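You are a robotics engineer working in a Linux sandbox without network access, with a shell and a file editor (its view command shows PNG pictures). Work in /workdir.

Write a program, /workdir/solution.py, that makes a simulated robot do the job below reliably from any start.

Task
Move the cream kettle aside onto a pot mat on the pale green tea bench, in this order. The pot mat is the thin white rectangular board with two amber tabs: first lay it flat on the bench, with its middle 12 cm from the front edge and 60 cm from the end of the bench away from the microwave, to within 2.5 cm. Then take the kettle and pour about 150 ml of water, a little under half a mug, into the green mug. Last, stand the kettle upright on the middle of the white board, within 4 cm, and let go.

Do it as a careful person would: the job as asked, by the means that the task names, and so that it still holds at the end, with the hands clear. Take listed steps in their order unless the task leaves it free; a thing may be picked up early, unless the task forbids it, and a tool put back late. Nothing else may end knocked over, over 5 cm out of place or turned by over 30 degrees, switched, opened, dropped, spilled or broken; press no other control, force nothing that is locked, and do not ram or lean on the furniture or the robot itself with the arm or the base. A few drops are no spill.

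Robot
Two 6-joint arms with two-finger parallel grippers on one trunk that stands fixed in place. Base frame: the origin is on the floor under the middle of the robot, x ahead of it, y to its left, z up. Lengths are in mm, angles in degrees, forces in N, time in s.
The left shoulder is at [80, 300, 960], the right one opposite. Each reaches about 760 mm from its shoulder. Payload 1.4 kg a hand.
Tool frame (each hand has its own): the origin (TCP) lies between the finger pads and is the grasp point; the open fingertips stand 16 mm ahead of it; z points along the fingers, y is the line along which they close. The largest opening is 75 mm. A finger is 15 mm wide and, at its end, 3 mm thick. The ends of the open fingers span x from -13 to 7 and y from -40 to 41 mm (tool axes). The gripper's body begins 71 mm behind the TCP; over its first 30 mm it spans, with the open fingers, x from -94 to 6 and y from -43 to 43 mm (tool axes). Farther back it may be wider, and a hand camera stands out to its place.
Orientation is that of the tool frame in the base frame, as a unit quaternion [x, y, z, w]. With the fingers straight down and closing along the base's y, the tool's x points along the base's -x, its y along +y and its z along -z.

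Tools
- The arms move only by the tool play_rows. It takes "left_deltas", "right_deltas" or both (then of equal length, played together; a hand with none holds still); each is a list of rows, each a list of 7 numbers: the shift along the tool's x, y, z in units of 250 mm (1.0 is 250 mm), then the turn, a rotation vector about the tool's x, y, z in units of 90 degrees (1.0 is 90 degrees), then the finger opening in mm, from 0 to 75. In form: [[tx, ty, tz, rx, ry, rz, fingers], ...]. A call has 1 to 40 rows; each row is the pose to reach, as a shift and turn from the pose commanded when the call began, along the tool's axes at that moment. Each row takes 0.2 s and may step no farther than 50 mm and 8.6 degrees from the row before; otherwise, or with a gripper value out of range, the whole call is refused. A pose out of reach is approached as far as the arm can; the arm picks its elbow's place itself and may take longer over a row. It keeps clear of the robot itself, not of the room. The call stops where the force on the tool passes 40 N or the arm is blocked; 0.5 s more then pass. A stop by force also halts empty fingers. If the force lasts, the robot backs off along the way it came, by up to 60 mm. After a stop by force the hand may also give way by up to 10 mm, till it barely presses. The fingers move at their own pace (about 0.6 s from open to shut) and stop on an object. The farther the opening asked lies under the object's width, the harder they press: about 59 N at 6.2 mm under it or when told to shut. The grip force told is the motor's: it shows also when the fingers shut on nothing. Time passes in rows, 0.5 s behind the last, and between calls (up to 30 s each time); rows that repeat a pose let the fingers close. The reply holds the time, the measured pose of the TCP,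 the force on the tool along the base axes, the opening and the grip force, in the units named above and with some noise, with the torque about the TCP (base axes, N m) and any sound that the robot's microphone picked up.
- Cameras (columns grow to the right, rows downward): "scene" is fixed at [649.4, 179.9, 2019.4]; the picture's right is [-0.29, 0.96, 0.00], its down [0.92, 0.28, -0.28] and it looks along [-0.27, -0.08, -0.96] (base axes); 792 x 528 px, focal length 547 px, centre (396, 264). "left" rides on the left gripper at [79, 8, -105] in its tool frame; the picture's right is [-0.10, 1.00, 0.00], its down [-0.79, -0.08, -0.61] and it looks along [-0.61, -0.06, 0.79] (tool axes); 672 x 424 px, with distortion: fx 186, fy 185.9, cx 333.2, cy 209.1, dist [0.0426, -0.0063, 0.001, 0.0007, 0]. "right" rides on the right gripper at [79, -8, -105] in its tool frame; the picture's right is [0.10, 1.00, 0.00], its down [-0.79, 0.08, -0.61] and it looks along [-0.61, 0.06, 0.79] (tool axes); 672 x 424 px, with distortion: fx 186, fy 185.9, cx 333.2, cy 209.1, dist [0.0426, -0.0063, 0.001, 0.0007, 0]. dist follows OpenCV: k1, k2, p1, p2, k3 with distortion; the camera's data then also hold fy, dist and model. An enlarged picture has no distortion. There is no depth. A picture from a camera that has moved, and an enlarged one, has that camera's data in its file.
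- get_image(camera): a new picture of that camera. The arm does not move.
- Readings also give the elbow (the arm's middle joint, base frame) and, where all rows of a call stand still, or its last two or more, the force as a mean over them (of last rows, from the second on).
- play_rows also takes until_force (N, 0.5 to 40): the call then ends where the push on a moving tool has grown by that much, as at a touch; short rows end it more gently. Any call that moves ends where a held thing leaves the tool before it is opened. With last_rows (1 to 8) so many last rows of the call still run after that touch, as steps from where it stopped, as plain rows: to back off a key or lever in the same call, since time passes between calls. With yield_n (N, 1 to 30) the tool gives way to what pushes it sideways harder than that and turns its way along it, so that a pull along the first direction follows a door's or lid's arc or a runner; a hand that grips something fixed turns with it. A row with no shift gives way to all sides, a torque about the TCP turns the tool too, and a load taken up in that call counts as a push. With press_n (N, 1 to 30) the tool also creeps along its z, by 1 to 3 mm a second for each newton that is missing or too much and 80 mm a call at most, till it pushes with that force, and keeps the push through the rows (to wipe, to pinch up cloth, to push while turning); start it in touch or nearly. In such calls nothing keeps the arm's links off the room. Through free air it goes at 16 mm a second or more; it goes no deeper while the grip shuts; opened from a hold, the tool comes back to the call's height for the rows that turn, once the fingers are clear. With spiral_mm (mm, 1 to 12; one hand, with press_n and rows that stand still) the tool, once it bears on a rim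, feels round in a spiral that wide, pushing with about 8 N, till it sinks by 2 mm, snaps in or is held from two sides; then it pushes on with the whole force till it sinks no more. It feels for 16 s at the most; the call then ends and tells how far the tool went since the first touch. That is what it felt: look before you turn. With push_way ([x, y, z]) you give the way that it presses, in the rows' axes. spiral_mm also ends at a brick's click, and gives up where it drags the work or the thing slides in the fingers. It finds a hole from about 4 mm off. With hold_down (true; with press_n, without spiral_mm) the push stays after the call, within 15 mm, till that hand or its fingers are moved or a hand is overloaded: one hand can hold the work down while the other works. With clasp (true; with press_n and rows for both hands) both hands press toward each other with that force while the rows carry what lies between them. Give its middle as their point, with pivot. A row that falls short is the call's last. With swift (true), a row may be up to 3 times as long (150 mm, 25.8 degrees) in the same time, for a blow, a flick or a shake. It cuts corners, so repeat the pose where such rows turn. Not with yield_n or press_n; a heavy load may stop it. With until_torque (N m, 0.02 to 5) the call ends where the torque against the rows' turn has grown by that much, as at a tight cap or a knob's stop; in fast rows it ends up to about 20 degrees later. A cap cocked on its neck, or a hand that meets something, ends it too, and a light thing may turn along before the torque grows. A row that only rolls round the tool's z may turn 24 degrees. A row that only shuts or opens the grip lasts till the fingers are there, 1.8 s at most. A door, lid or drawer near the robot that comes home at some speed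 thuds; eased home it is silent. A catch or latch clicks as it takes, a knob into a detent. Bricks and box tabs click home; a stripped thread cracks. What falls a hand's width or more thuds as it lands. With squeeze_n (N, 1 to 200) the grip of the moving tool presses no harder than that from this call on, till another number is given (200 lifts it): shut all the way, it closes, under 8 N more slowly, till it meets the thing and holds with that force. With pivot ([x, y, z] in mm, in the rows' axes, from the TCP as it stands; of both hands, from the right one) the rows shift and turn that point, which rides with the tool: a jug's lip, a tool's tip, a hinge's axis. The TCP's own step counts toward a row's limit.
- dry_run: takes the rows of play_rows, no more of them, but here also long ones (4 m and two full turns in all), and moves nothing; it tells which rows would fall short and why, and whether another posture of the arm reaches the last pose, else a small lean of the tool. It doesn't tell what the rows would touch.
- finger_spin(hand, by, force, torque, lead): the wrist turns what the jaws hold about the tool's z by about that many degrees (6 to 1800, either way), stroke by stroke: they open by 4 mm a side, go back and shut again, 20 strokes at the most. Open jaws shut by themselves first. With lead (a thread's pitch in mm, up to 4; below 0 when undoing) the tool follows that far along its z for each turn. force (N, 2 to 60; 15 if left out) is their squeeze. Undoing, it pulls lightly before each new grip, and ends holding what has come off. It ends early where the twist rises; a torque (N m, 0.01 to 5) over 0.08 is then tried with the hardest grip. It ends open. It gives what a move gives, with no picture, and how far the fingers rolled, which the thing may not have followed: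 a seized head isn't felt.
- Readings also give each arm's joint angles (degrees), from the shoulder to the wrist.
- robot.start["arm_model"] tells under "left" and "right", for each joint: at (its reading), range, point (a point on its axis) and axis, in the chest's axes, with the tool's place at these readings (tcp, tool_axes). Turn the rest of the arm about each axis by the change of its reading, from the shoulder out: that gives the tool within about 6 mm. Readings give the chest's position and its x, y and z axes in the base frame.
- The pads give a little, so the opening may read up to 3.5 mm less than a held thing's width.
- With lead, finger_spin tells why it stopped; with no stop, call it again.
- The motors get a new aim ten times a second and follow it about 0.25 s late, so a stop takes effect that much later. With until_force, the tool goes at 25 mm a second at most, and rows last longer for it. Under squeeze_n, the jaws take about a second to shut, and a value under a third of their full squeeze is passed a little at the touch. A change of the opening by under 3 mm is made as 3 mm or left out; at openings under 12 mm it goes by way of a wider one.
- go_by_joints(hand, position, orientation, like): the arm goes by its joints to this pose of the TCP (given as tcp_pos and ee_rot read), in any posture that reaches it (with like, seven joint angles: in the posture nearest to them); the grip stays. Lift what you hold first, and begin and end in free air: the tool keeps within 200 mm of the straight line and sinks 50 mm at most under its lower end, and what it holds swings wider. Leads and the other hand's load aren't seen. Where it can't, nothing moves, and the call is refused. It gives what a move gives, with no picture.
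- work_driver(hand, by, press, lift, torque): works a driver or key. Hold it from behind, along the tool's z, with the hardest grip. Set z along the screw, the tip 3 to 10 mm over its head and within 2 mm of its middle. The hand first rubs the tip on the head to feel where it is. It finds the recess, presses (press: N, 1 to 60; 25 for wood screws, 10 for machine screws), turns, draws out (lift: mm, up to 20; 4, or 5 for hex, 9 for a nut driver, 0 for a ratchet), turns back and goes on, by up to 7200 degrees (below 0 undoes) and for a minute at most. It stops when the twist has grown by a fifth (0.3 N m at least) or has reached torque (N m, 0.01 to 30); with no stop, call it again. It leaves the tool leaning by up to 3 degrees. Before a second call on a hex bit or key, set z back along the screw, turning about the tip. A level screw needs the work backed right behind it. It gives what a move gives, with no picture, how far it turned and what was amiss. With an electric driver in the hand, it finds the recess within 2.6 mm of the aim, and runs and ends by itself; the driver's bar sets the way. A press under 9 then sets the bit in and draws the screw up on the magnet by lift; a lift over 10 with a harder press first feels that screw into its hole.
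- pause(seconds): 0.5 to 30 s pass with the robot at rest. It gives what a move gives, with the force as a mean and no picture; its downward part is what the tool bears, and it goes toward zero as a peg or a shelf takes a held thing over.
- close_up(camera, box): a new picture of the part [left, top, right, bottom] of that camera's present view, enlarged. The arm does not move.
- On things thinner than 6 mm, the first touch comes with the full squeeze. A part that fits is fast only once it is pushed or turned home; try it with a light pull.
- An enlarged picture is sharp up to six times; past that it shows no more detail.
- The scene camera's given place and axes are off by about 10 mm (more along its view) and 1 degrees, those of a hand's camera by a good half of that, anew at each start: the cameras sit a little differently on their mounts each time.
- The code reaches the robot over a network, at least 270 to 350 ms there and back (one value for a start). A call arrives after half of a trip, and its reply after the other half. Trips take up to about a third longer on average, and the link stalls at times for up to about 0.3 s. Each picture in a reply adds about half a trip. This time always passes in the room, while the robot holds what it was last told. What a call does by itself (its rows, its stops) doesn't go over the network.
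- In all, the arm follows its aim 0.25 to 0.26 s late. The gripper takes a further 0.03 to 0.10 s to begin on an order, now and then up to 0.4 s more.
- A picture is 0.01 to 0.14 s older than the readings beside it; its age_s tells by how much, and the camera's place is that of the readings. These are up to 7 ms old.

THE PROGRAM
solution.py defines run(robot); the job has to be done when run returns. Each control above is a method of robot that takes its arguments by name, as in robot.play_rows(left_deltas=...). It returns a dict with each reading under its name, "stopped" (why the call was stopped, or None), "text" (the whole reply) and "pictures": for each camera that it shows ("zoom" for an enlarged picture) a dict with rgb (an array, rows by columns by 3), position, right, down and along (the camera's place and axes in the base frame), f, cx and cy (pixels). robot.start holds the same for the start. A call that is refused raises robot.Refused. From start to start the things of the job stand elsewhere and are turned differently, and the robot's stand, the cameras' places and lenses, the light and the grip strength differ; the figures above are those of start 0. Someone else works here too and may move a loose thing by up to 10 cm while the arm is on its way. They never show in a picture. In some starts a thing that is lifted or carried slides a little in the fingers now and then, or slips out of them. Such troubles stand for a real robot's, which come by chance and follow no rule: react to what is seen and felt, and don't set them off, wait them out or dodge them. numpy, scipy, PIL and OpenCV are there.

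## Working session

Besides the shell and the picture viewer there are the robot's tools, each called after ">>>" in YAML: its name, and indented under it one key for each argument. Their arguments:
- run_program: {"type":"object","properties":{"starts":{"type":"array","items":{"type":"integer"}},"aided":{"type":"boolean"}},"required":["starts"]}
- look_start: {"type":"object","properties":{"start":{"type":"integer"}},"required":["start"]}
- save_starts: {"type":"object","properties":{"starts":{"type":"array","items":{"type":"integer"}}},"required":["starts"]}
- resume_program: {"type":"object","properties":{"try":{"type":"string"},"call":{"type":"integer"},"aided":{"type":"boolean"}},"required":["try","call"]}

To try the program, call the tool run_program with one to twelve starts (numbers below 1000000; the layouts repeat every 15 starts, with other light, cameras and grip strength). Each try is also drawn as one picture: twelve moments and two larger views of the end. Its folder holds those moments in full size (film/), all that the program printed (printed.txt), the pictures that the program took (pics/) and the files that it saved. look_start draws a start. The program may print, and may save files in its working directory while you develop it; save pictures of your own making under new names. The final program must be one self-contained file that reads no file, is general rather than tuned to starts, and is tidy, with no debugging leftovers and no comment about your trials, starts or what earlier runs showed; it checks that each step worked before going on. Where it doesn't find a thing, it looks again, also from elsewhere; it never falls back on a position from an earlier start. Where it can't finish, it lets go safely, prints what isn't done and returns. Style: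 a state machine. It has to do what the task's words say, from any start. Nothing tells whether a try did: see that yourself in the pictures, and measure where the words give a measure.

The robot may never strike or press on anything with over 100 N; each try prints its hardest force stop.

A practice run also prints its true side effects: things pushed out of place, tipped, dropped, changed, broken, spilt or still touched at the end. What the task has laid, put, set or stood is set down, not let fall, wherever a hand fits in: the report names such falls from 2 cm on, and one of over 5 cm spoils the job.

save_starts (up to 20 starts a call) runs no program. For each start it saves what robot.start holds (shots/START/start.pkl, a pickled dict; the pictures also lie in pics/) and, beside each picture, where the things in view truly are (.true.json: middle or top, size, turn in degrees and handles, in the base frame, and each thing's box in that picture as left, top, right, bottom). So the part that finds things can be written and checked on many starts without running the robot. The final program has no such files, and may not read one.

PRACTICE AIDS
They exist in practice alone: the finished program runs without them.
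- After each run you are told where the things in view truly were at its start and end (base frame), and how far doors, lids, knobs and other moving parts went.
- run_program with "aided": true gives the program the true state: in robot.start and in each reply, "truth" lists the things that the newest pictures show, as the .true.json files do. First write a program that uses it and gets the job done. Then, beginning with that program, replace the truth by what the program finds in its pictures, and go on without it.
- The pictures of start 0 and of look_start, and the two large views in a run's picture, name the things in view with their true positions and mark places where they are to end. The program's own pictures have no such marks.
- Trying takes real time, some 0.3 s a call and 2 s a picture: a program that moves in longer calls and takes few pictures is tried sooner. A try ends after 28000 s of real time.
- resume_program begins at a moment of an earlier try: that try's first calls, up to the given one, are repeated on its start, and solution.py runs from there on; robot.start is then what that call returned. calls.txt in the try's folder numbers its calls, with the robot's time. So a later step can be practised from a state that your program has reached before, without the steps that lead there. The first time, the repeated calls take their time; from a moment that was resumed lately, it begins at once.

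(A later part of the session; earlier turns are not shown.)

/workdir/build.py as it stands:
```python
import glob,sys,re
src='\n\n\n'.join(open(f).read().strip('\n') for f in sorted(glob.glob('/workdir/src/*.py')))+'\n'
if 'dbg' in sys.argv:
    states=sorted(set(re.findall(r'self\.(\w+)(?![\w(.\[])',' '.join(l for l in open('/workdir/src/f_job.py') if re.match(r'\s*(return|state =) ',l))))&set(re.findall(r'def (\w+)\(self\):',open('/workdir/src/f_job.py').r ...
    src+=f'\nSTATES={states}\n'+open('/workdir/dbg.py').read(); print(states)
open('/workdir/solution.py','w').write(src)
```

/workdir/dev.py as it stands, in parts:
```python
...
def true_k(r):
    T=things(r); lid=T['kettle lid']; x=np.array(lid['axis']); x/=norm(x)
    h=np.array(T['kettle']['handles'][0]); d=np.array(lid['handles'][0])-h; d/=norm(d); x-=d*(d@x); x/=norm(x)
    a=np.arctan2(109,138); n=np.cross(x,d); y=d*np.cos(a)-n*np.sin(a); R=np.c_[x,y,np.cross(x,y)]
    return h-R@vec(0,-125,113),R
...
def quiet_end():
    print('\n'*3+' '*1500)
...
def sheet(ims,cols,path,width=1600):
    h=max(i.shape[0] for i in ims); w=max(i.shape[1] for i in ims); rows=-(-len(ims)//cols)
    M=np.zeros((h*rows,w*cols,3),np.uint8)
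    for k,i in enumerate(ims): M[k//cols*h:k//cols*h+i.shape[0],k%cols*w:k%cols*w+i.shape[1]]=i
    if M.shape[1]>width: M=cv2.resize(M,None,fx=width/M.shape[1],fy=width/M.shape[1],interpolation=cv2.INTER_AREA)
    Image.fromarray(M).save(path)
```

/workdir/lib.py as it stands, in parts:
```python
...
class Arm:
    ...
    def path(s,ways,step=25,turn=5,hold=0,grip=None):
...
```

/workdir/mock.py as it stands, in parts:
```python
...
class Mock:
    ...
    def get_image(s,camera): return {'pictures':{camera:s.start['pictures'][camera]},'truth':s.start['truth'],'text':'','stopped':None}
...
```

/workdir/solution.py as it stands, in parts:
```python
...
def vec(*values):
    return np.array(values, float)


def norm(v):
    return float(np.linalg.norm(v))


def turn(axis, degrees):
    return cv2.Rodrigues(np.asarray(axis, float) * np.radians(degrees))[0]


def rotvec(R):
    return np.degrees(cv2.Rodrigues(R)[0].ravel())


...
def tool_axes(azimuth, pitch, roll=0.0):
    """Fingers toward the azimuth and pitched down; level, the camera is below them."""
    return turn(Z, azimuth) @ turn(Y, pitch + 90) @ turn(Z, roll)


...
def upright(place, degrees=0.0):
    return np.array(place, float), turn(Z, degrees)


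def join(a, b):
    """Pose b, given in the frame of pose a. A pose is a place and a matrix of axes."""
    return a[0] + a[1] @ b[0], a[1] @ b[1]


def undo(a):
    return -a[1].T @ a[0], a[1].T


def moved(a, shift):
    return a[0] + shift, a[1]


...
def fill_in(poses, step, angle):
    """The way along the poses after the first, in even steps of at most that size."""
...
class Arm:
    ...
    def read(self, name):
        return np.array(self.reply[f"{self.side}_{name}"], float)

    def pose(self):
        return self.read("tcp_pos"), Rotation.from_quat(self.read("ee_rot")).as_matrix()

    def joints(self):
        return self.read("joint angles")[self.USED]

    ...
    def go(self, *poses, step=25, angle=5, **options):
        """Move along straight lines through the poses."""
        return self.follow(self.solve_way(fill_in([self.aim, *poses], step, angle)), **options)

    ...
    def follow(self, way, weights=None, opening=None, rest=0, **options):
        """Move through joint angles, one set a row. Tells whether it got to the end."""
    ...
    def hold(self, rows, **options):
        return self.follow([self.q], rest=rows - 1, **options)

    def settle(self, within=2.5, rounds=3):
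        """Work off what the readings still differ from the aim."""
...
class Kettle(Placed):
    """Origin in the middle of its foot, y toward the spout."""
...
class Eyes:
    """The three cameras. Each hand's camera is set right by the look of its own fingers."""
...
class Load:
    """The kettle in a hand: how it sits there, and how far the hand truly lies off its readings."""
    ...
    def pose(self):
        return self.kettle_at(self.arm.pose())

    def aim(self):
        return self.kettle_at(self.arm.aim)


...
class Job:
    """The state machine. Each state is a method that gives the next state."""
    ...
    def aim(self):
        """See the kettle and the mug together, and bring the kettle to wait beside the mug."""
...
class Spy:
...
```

```bash
cd /workdir && sed -n 14,60p exp6.py | cut -c1-220; for f in $(grep -l " ok True\| ok False" runs/0[01]*/printed.txt runs/02[0-5]*/printed.txt); do echo $f; grep " ok " $f | cut -c1-220; done; for f in runs/02[0-5]*/printed.txt; do grep -q "F[0-9][0-9]" $f && { echo $f; grep "F[0-9][0-9]" $f | cut -c1-200 | head -8; }; done | head -40
```

```text
    L.hold(5,opening=0)
    g,Rg=L.pose(); g=g-K0
    def tool(k): return k[0]+k[1]@g,k[1]@Rg
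    L.load_at=Rg.T@(vec(0,0,60)-g)
    I=np.eye(3); A=vec(480,K0[1]-30,1000)
    ks=fill_in([(K0,I),(K0,I),(K0,I),(K0,I),(K0+[-8,0,24],I)],5,5)+fill_in([(K0+[-8,0,24],I),(K0+[-65,0,95],I),(A,I)],16,5)
    way=L.solve_way([tool(k) for k in ks])
    ok=L.follow(way,weights=np.minimum(13.5,3+2*np.arange(len(way))))
    print('carried',ok,rel(L)[2],rel(L)[0]-g)
    def down():
        nonlocal g,Rg
        g,Rg,K,Rk=rel(L); psi=np.degrees(np.arctan2(Rk[1,0],Rk[0,0]))
        off=L.aim[0]-L.pose()[0]
        e=tool((vec(K[0],K[1],899),turn(Z,psi)))
        way=L.solve_way(fill_in([L.aim,e],10,2)); n=len(way)
        L.follow(way+way[-1:]*6,weights=np.r_[[L.weight]*n,np.linspace(L.weight*.8,0,6)])
        L.hold(4,opening=62,squeeze_n=200)
        L.go((L.aim[0]-70*L.aim[1][:,2],L.aim[1]))
    down()
    for pitch,depth,up in GRIPS:
        _,_,K,Rk=rel(L)
        if Rk[2,2]<.98: print('tipped'); break
        R=Rk@tool_axes(0,pitch,0); R=Rk@turn(X,-4)@tool_axes(0,pitch,0)
        h=K+Rk@vec(0,-125+4+.07*up,113+up)+R[:,2]*depth
        try:
            L.go((h-(70+depth)*R[:,2],R)); L.go((h,R),step=14)
            L.hold(5,opening=0)
            robot.get_image(camera='left'); robot.get_image(camera='scene')
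            g,Rg,K,Rk=rel(L); L.load_at=Rg.T@(vec(0,0,60)-g)
            p,R=L.aim
            way=L.solve_way([(p,R)]*4+fill_in([(p,R),(p+[0,0,30],R)],6,5))
            ok=L.follow(way,weights=np.minimum(13.5,3+2*np.arange(len(way))))
        except Trouble as e: print(e); continue
        g1,Rg1,K,Rk=rel(L)
        out=f'{pitch,depth,up} ok {ok} lead {norm(L.pose()[0]-L.command[0]):.0f} z {K[2]:.0f} d {g1-g} r {rotvec(Rg@Rg1.T)} gap {L.read("finger_gap")} F {L.read("grip_force")}:'
        for f in range(52,10,-4):
            L.hold(2,squeeze_n=f)
            g2,Rg2,K,Rk=rel(L); r=rotvec(Rg1@Rg2.T)
            out+=f' {f}({L.read("grip_force"):.0f}):{norm(g2-g1):.0f}/{norm(r):.0f}'
            if norm(r)>4 or norm(g2-g1)>6 or L.reply['stopped']: out+=f' d {g2-g1} r {r} {L.reply["stopped"]}'; break
        print(out)
        L.hold(2,squeeze_n=200)
        down()
runs/018_start6/printed.txt
(5, 4, 6) ok True lead 87 z 928 d [0.5 2.1 3.6] r [ 0.   0.3 -0.4] gap 21.8 F 57.9: 52(58):0/0 48(58):1/0 44(58):0/0 40(36):1/1 36(36):1/1 32(36):1/1 28(31):1/1 24(28):2/7 d [-0.3  0.3  1.6] r [-7.2 -0.6 -1.2] None
(5, 16, 6) ok True lead 87 z 931 d [0.4 2.3 3.4] r [0.2 0.5 0.1] gap 20.4 F 57.1: 52(58):0/0 48(58):0/0 44(58):1/0 40(36):1/0 36(36):0/1 32(35):1/0 28(29):1/0 24(23):1/0 20(24):1/0 16(21):1/2 12(17):1/7 d [-0.4 -1.1 -0.1
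(5, 28, 6) ok True lead 84 z 933 d [0.2 2.3 4.1] r [-0.1  0.1 -1. ] gap 20.0 F 58.0: 52(58):0/0 48(58):1/0 44(58):1/0 40(36):1/0 36(36):1/0 32(35):0/0 28(29):0/0 24(23):1/1 20(24):0/1 16(20):0/3 12(16):2/7 d [-0.4  0.9  
(5, 42, 6) ok True lead 88 z 931 d [0.2 1.6 4.4] r [ 0.4  0.  -0.1] gap 20.8 F 58.1: 52(58):0/0 48(59):0/0 44(58):1/0 40(36):1/2 36(37):1/2 32(36):1/2 28(30):1/3 24(26):1/4 d [-0.2  0.5 -0.4] r [-1.6 -2.2 -3.4] None
(25, 4, 0) ok True lead 91 z 922 d [0.9 2.6 4.2] r [-1.   0.3 -0.3] gap 22.8 F 58.5: 52(58):0/0 48(58):1/0 44(58):1/0 40(36):1/1 36(36):0/1 32(36):0/0 28(32):1/1 24(27):1/5 d [-0.2 -0.4  0.6] r [-5.1  0.4 -1. ] None
(25, 20, -5) ok True lead 84 z 920 d [1.3 2.5 4.7] r [-1.5 -0.1 -1. ] gap 22.8 F 58.2: 52(58):1/0 48(58):0/0 44(58):1/0 40(38):1/2 36(38):1/2 32(35):1/4 28(33):2/7 d [-0.2 -1.7  1.6] r [-5.1 -2.2 -4. ] None
(42, 6, -10) ok True lead 17 z 900 d [ 4.1 23.6 63.9] r [-3.7  5.8  3.1] gap 0.0 F 44.6: 52(44):0/0 48(44):0/0 44(45):0/0 40(45):0/0 36(44):0/0 32(44):0/0 28(45):0/0 24(44):0/0 20(45):0/0 16(44):0/0 12(44):0/0
runs/021_start1/printed.txt
69.7 F32 z916 d(-1,0,-0) r(-0,-0,0)  | 70.9 F33 z916 d(-1,0,-0) r(-0,-0,0)  | 72.0 F27 z915 d(-1,0,-1) r(-0,-0,0)  | 73.2 F27 z915 d(-1,0,-1) r(-0,-0,0)  | 74.4 F23 z914 d(-1,-0,1) r(-0,-0,1)  | 76.1 
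```

```bash
cd /workdir && python3 build.py dbg >/dev/null; cat > tmp/tail3.py <<'E'
def trial(robot,grips):
    def init(self,robot,arms): self.robot=robot
    Eyes.__init__=init; j=Job(Spy(robot)); L=j.left; o=[]
    def TK(): return true_k({'truth':j.robot.truth})
    def rel(): K,Rk=TK(); p,R=L.pose(); return Rk.T@(p-K),Rk.T@R
    def carry(*a):
        try: j.carry(*a)
        except Trouble as e: o.append(str(e))
    j.robot.get_image(camera='scene'); L.opening=52
    try:
      for depth,up,az,pitch,lean in grips:
        K,Rk=TK(); H=tool_axes(az,pitch,-4); P=join((K,Rk),(Kettle.GRIP+depth*H[:,2]+vec(0,4,up),H))
        L.go(moved(P,-45*P[1][:,2]),P,step=12,opening=52); L.settle(); L.hold(5,opening=0); j.load=Load(L,TK())
        s0=rel(); start=j.load.pose(); top=(start[0]+35*Z,turn(Y,-lean)@start[1]); line=f"{depth,up,az,pitch,lean} {s0[0]} F{L.read('grip_force'):.0f}:"
        way=[start]*3+fill_in([start,top],5.1,5); carry(way,np.minimum(13.5,2*np.arange(1,len(way)+1.)))
        for k in range(5):
            s=rel(); line+=f" {norm(s[0]-s0[0]):.0f}{np.round(rotvec(s[1]@s0[1].T)).astype(int)}"
            if k==0: line+=f"z{TK()[0][2]:.0f}"
            if norm(rotvec(s[1]@s0[1].T))>25: break
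            L.hold(4)
        o.append(line); print(line)
        j.load.seat=join(undo(L.pose()),TK()); j.load.offset=np.zeros(3); j.load.skew=np.eye(3)
        home=upright((430,-40,902),-15+.8*rotvec(s[1]@s0[1].T)[2]*-1); way=fill_in([j.load.aim(),moved(home,25*Z),home],6,3)+[home]*6
        carry(way,np.r_[np.full(len(way)-6,13.5),11,8,6,4,2,0]); L.follow([L.joints()]*2,np.zeros(2)); L.hold(5,opening=52)
    except Trouble as e: o.append(str(e))
    quiet_end(); print('\n'.join(o))
E
cat tmp/tail3.py >> solution.py; cat >> solution.py <<'E'
def run(robot): trial(robot,[(20,0,-4,2,0),(20,0,-4,2,0),(10,0,-4,2,0),(20,0,-4,2,10),(32,0,-4,2,0)])
E
```

```text
(no output)
```

>>> resume_program:
  try: "029_start11"
  call: 84
  aided: true

```text
start 11: the program ran to its end; ended at 357 s after 59 calls; force stops 0; side effects: none; picture: runs/035_start11/film.png
truly, at the start (base frame, mm): place mat blank middle [419.0, -180.0, 902.0], turned -90.0 degrees; tea bench top [608.0, 100.0, 900.0], turned -90.0 degrees; kettle middle [688.0, 87.0, 1014.0], turned -90.0 degrees; mug middle [445.0, 179.0, 947.0], turned 7.0 degrees; microwave timer dial middle [438.0, 417.0, 997.0], turned to 0.0 degrees (shut 0.0, open 300.0); teaspoon middle [370.0, -460.0, 907.0], turned -90.0 degrees; microwave power dial middle [438.0, 417.0, 1094.0], turned to 180.0 degrees (shut 0.0, open 180.0); kitchen scale tare button middle [442.0, -495.0, 919.0], slid to -0.0 (shut 0.0, open 2.0); kitchen scale middle [528.0, -440.0, 909.0], turned -90.0 degrees; tea bench first drawer middle [511.0, 430.0, 797.0], slid to 0.0 (shut 0.0, open 320.0); microwave door middle [466.0, 646.0, 1041.0], turned to 0.0 degrees (shut 0.0, open 100.0); kettle switch middle [591.0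, 63.0, 938.0], turned to 0.0 degrees (shut 0.0, open 14.0); tea bench second drawer middle [511.0, -230.0, 797.0], slid to 0.0 (shut 0.0, open 320.0); toaster browning dial middle [540.0, -170.0, 938.0], turned to 100.0 degrees (shut 0.0, open 250.0); kitchen door lever middle [-31.0, 563.0, 1021.0], turned to -0.0 degrees (shut 0.0, open 40.0); kettle lid middle [689.0, 115.0, 1115.0], turned to -0.0 degrees (shut 0.0, open 82.0)
truly, at the end (base frame, mm): place mat blank middle [456.0, -46.0, 902.0], turned -89.0 degrees; tea bench top [608.0, 100.0, 900.0], turned -90.0 degrees; kettle middle [421.0, -65.0, 1002.0], turned -104.0 degrees; mug middle [445.0, 179.0, 947.0], turned 7.0 degrees; kettle lid middle [428.0, -38.0, 1103.0], turned to -0.0 degrees (shut 0.0, open 82.0); kettle switch middle [321.0, -65.0, 926.0], turned to 0.0 degrees (shut 0.0, open 14.0); teaspoon middle [370.0, -460.0, 907.0], turned -90.0 degrees; toaster lever middle [649.0, -140.0, 1026.0], slid to -0.0 (shut 0.0, open 76.0); kitchen scale tare button middle [442.0, -495.0, 919.0], slid to -0.0 (shut 0.0, open 2.0); tea bench second drawer middle [511.0, -230.0, 797.0], slid to 0.0 (shut 0.0, open 320.0); toaster middle [680.0, -140.0, 995.0], turned -90.0 degrees; kitchen scale middle [528.0, -440.0, 909.0], turned -90.0 degrees; mug middle [768.0, -300.0, 947.0], turned 30.0 degrees; kettle base middle [688.0, 118.0, 911.0], turned -90.0 degrees
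truly, parts that move: microwave timer dial turns from 0 (shut) to 300 (open) degrees: 0 at the start, 0 to 0 on the way, 0 at the end; microwave power dial turns from 0 (shut) to 180 (open) degrees: 180 at the start, 180 to 180 on the way, 180 at the end; kitchen scale tare button slides from 0 (shut) to 2 (open) mm: -0 at the start, -0 to -0 on the way, -0 at the end; tea bench first drawer slides from 0 (shut) to 320 (open) mm: 0 at the start, 0 to 0 on the way, 0 at the end; microwave door turns from 0 (shut) to 100 (open) degrees: 0 at the start, 0 to 0 on the way, 0 at the end; kettle switch turns from 0 (shut) to 14 (open) degrees: 0 at the start, 0 to 0 on the way, 0 at the end; tea bench second drawer slides from 0 (shut) to 320 (open) mm: 0 at the start, 0 to 0 on the way, 0 at the end; toaster browning dial turns from 0 (shut) to 250 (open) degrees: 100 at the start, 100 to 100 on the way, 100 at the end
0.8 -123.4  115.7] F52: 3[ 1 -1  0]z937 4[ 1 -1  0] 4[ 1 -1  0] 4[ 1 -1  0] 4[1 0 0]
(20, 0, -4, 2, 0) [  21.1 -122.6  113.3] F52: 5[1 0 1]z934 5[1 0 0] 4[1 0 0] 5[1 0 0] 5[1 0 0]
(10, 0, -4, 2, 0) [   9.9 -121.5  112.5] F52: 5[1 0 1]z935 4[1 0 0] 5[1 0 1] 5[1 0 1] 4[1 0 1]
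(20, 0, -4, 2, 10) [  20.2 -122.3  113.2] F52: 2[1 0 0]z943 3[1 0 0] 3[1 0 0] 3[ 1 -1 -1] 3[ 1 -1 -1]
(32, 0, -4, 2, 0) [  30.4 -123.6  114.2] F52: 5[ 0 -1  0]z938 4[ 0 -1  0] 5[ 0 -1  0] 4[ 0 -1  0] 4[ 0 -1  0]



                                                                                                                                                                                                                                                                                                                                                                                                                                                                                                                                                                                                                                                                                                                                                                                                                                                                                                                                                                                                                                                                                                                                                                                                                                                                                                                                                                                                                                                                                                                                                            
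(20, 0, -4, 2, 0) [  20.8 -123.4  115.7] F52: 3[ 1 -1  0]z937 4[ 1 -1  0] 4[ 1 -1  0] 4[ 1 -1  0] 4[1 0 0]
(20, 0, -4, 2, 0) [  21.1 -122.6  113.3] F52: 5[1 0 1]z934 5[1 0 0] 4[1 0 0] 5[1 0 0] 5[1 0 0]
(10, 0, -4, 2, 0) [   9.9 -121.5  112.5] F52: 5[1 0 1]z935 4[1 0 0] 5[1 0 1] 5[1 0 1] 4[1 0 1]
(20, 0, -4, 2, 10) [  20.2 -122.3  113.2] F52: 2[1 0 0]z943 3[1 0 0] 3[1 0 0] 3[ 1 -1 -1] 3[ 1 -1 -1]
(32, 0, -4, 2, 0) [  30.4 -123.6  114.2] F52: 5[ 0 -1  0]z938 4[ 0 -1  0] 5[ 0 -1  0] 4[ 0 -1  0] 4[ 0 -1  0]
```

```bash
cd /workdir && rm -f tmp/a.png; python3 - <<'E'
import sys; sys.path.insert(0,'/workdir')
from dev import *
f=sorted(glob.glob('runs/034_start11/film/*.png')); f=[f[i] for i in (2,3,5,7)]
ims=[np.array(Image.open(x).convert('RGB')) for x in f]
h,w=ims[0].shape[:2]
sheet([cv2.resize(i[int(h*.5):,int(w*.35):int(w*.65)],None,fx=2,fy=2,interpolation=cv2.INTER_CUBIC) for i in ims],4,'tmp/a.png')
E
```

```text
(no output)
```

View /workdir/tmp/a.png

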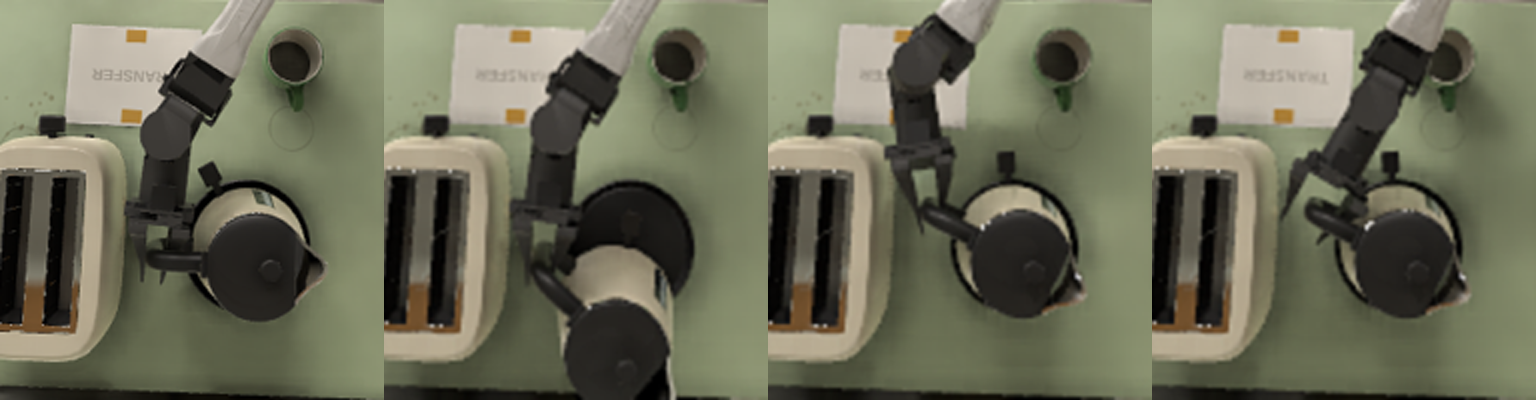

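```bash
cd /workdir && ls && wc -l src/*.py && cat src/a_geom.py src/b_arm.py
```

```text
__pycache__
build.py
dbg.py
dev.py
exp1.py
exp2.py
exp3.py
exp4.py
exp5.py
exp6.py
exp7.py
exp8.py
exp9.py
lib.py
mock.py
mont.py
pics
runs
shots
solution.py
src
start0
tmp
   98 src/a_geom.py
  130 src/b_arm.py
  239 src/c_view.py
  181 src/d_things.py
   70 src/e_eyes.py
  445 src/f_job.py
 1163 total
from collections import Counter
from contextlib import suppress
from copy import copy
from dataclasses import dataclass, replace

import cv2
import numpy as np
from scipy import ndimage
from scipy.optimize import differential_evolution
from scipy.spatial.distance import cdist
from scipy.spatial.transform import Rotation

X, Y, Z = np.eye(3)


class Trouble(Exception):
    """A step that cannot be finished."""


class Lost(Trouble):
    """The kettle has left the fingers."""


class Stopped(Trouble):
    """The left arm has met something."""


def vec(*values):
    return np.array(values, float)


def norm(v):
    return float(np.linalg.norm(v))


def turn(axis, degrees):
    return cv2.Rodrigues(np.asarray(axis, float) * np.radians(degrees))[0]


def rotvec(R):
    return np.degrees(cv2.Rodrigues(R)[0].ravel())


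def from_rotvec(degrees):
    return turn(degrees, 1.0)


def heading(degrees):
    return vec(np.cos(np.radians(degrees)), np.sin(np.radians(degrees)), 0)


def tool_axes(azimuth, pitch, roll=0.0):
    """Fingers toward the azimuth and pitched down; level, the camera is below them."""
    return turn(Z, azimuth) @ turn(Y, pitch + 90) @ turn(Z, roll)


def yaw(R):
    return np.degrees(np.arctan2(R[1, 0] - R[0, 1], R[0, 0] + R[1, 1]))


def tilt(R):
    return np.degrees(np.arccos(np.clip(R[2, 2], -1, 1)))


def upright(place, degrees=0.0):
    return np.array(place, float), turn(Z, degrees)


def join(a, b):
    """Pose b, given in the frame of pose a. A pose is a place and a matrix of axes."""
    return a[0] + a[1] @ b[0], a[1] @ b[1]


def undo(a):
    return -a[1].T @ a[0], a[1].T


def moved(a, shift):
    return a[0] + shift, a[1]


def apart(a, b):
    """The distance and the angle between two poses."""
    return norm(b[0] - a[0]), norm(rotvec(b[1] @ a[1].T))


def between(a, b, share):
    """The pose at that share of the way from pose a to pose b."""
    return a[0] + (b[0] - a[0]) * share, from_rotvec(rotvec(b[1] @ a[1].T) * share) @ a[1]


def fill_in(poses, step, angle):
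    """The way along the poses after the first, in even steps of at most that size."""
    way = []
    for a, b in zip(poses, poses[1:]):
        count = int(np.ceil(max(*np.divide(apart(a, b), (step, angle)), 1)))
        way += [between(a, b, i / count) for i in range(1, count + 1)]
    return way
class Arm:
    """One arm. Its joints are soft, so each aim is led by what load and friction take."""

    STIFFNESS = np.radians([80, 80, 80, 10, 10, 10])   # N m a degree
    FRICTION = vec(0.3, 0.7, 0.7, 0.7, 0.6, 0.5)       # degrees that a joint trails
    USED = [0, 1, 3, 4, 5, 6]                          # the readings that belong to real joints
    HAND = vec([0, 0, -25], [-55, 0, -100], [55, 0, -105])

    def __init__(self, robot, side):
        self.robot, self.side, self.reply = robot, side, robot.start
        model, chest = robot.start["arm_model"][side], vec(*robot.start["chest position"])
        self.zero = np.array(model["at"])[self.USED]
        self.limits = np.array(model["range"])[self.USED] + [1.0, -1.0]
        self.limits[2, 0] = 18
        self.points = np.array(model["point"])[self.USED] + chest
        self.axes = np.array([np.array(model["axis"][i]) / norm(model["axis"][i]) for i in self.USED])
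        self.tool = np.array(model["tcp"]) + chest, Rotation.from_matrix(np.array(model["tool_axes"]).T).as_matrix()
        self.opening = 75.0
        self.weight, self.load_at = 0.0, np.zeros(3)
        self.start_afresh()

    def start_afresh(self):
        """Take the measured pose as the commanded one, as the robot does after a stop."""
        self.command = self.pose()
        self.aim = self.pose()
        self.q = self.joints()
        self.drag, self.trim = np.zeros(6), np.zeros(6)

    def read(self, name):
        return np.array(self.reply[f"{self.side}_{name}"], float)

    def pose(self):
        return self.read("tcp_pos"), Rotation.from_quat(self.read("ee_rot")).as_matrix()

    def joints(self):
        return self.read("joint angles")[self.USED]

    def chain(self, q):
        """The tool's pose, and a point on each joint's axis with that axis."""
        R, t, points, axes = np.eye(3), np.zeros(3), [], []
        for point, axis, angle in zip(self.points, self.axes, q - self.zero):
            points.append(R @ point + t)
            axes.append(R @ axis)
            R = R @ turn(axis, angle)
            t = points[-1] - R @ point
        return (R @ self.tool[0] + t, R @ self.tool[1]), np.array(points), np.array(axes)

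    def balls(self, q):
        """The middles of balls of 50 mm radius that fill the arm and its hand."""
        (p, R), points, _ = self.chain(q)
        return np.vstack([np.linspace(points[1], points[2], 4), np.linspace(points[2], points[3], 4), points[4:], p + self.HAND @ R.T])

    def solve(self, pose, q):
        """Joint angles near q for the pose, and by how much they miss it."""
        for _ in range(40):
            (p, R), points, axes = self.chain(q)
            miss = np.r_[pose[0] - p, 200 * np.radians(rotvec(pose[1] @ R.T))]
            if norm(miss) < 0.05:
                break
            J = np.c_[np.cross(axes, p - points), 200 * axes]
            change = np.degrees(np.linalg.solve(J @ J.T + 25 * np.eye(6), J @ miss))
            q = np.clip(q + change * min(1, 15 / np.abs(change).max()), *self.limits.T)
        return q, norm(miss)

    def sag(self, q, weight):
        """How far each joint gives under the load."""
        (p, R), points, axes = self.chain(q)
        return np.cross(axes, p + R @ self.load_at - points)[:, 2] * -weight / 1000 / self.STIFFNESS

    def lead(self, q, weight):
        return norm(self.chain(q - self.sag(q, weight))[0][0] - self.chain(q)[0][0])

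    def solve_way(self, poses):
        q, way = self.q, []
        for pose in poses:
            q, miss = self.solve(pose, q)
            if miss > 8:
                raise Trouble(f"the {self.side} arm does not reach {np.round(pose[0])}")
            way.append(q)
        return way

    def go(self, *poses, step=25, angle=5, **options):
        """Move along straight lines through the poses."""
        return self.follow(self.solve_way(fill_in([self.aim, *poses], step, angle)), **options)

    def swing(self, *targets, **options):
        """Move joint by joint through these sets of joint angles."""
        way = [self.q]
        for q in targets:
            way += list(np.linspace(way[-1], q, int(np.ceil(np.abs(q - way[-1]).max() / 6)) + 1)[1:])
        return len(way) == 1 or self.follow(way[1:], **options)

    def follow(self, way, weights=None, opening=None, rest=0, **options):
        """Move through joint angles, one set a row. Tells whether it got to the end."""
        if opening is not None:
            self.opening = float(opening)
        weights = np.full(len(way), self.weight) if weights is None else weights
        aims = [self.command]
        for q, weight in zip(way, weights):
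            self.drag = np.clip(self.drag + 3 * (q - self.q), -self.FRICTION, self.FRICTION)
            self.q, self.weight = q, weight
            led = q - self.sag(q, weight) + self.drag + self.trim
            aims.append(self.chain(np.clip(led, *self.limits.T))[0])
        self.aim = self.chain(self.q)[0]
        rows = fill_in(aims, 48, 8.2) + aims[-1:] * rest
        return all(self.play(rows[i:i + 40], **options) for i in range(0, len(rows), 40))

    def play(self, poses, **options):
        p, R = self.command
        rows = [[*(R.T @ (a - p) / 250), *(rotvec(R.T @ B) / 90), self.opening] for a, B in poses]
        self.reply = self.robot.play_rows(**{f"{self.side}_deltas": np.array(rows).tolist()}, **options)
        self.command = poses[-1]
        if self.reply["stopped"] or "out of reach" in self.reply["text"]:
            self.start_afresh()
            return False
        return True

    def hold(self, rows, **options):
        return self.follow([self.q], rest=rows - 1, **options)

    def settle(self, within=2.5, rounds=3):
        """Work off what the readings still differ from the aim."""
        for _ in range(rounds):
            distance, angle = apart(self.pose(), self.aim)
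            if distance < within and angle < 0.4 * within:
                break
            short = self.q - self.joints()
            self.drag = np.clip(self.drag + 2 * short, -self.FRICTION, self.FRICTION)
            self.trim = self.trim + 0.7 * short
            self.hold(1)
```

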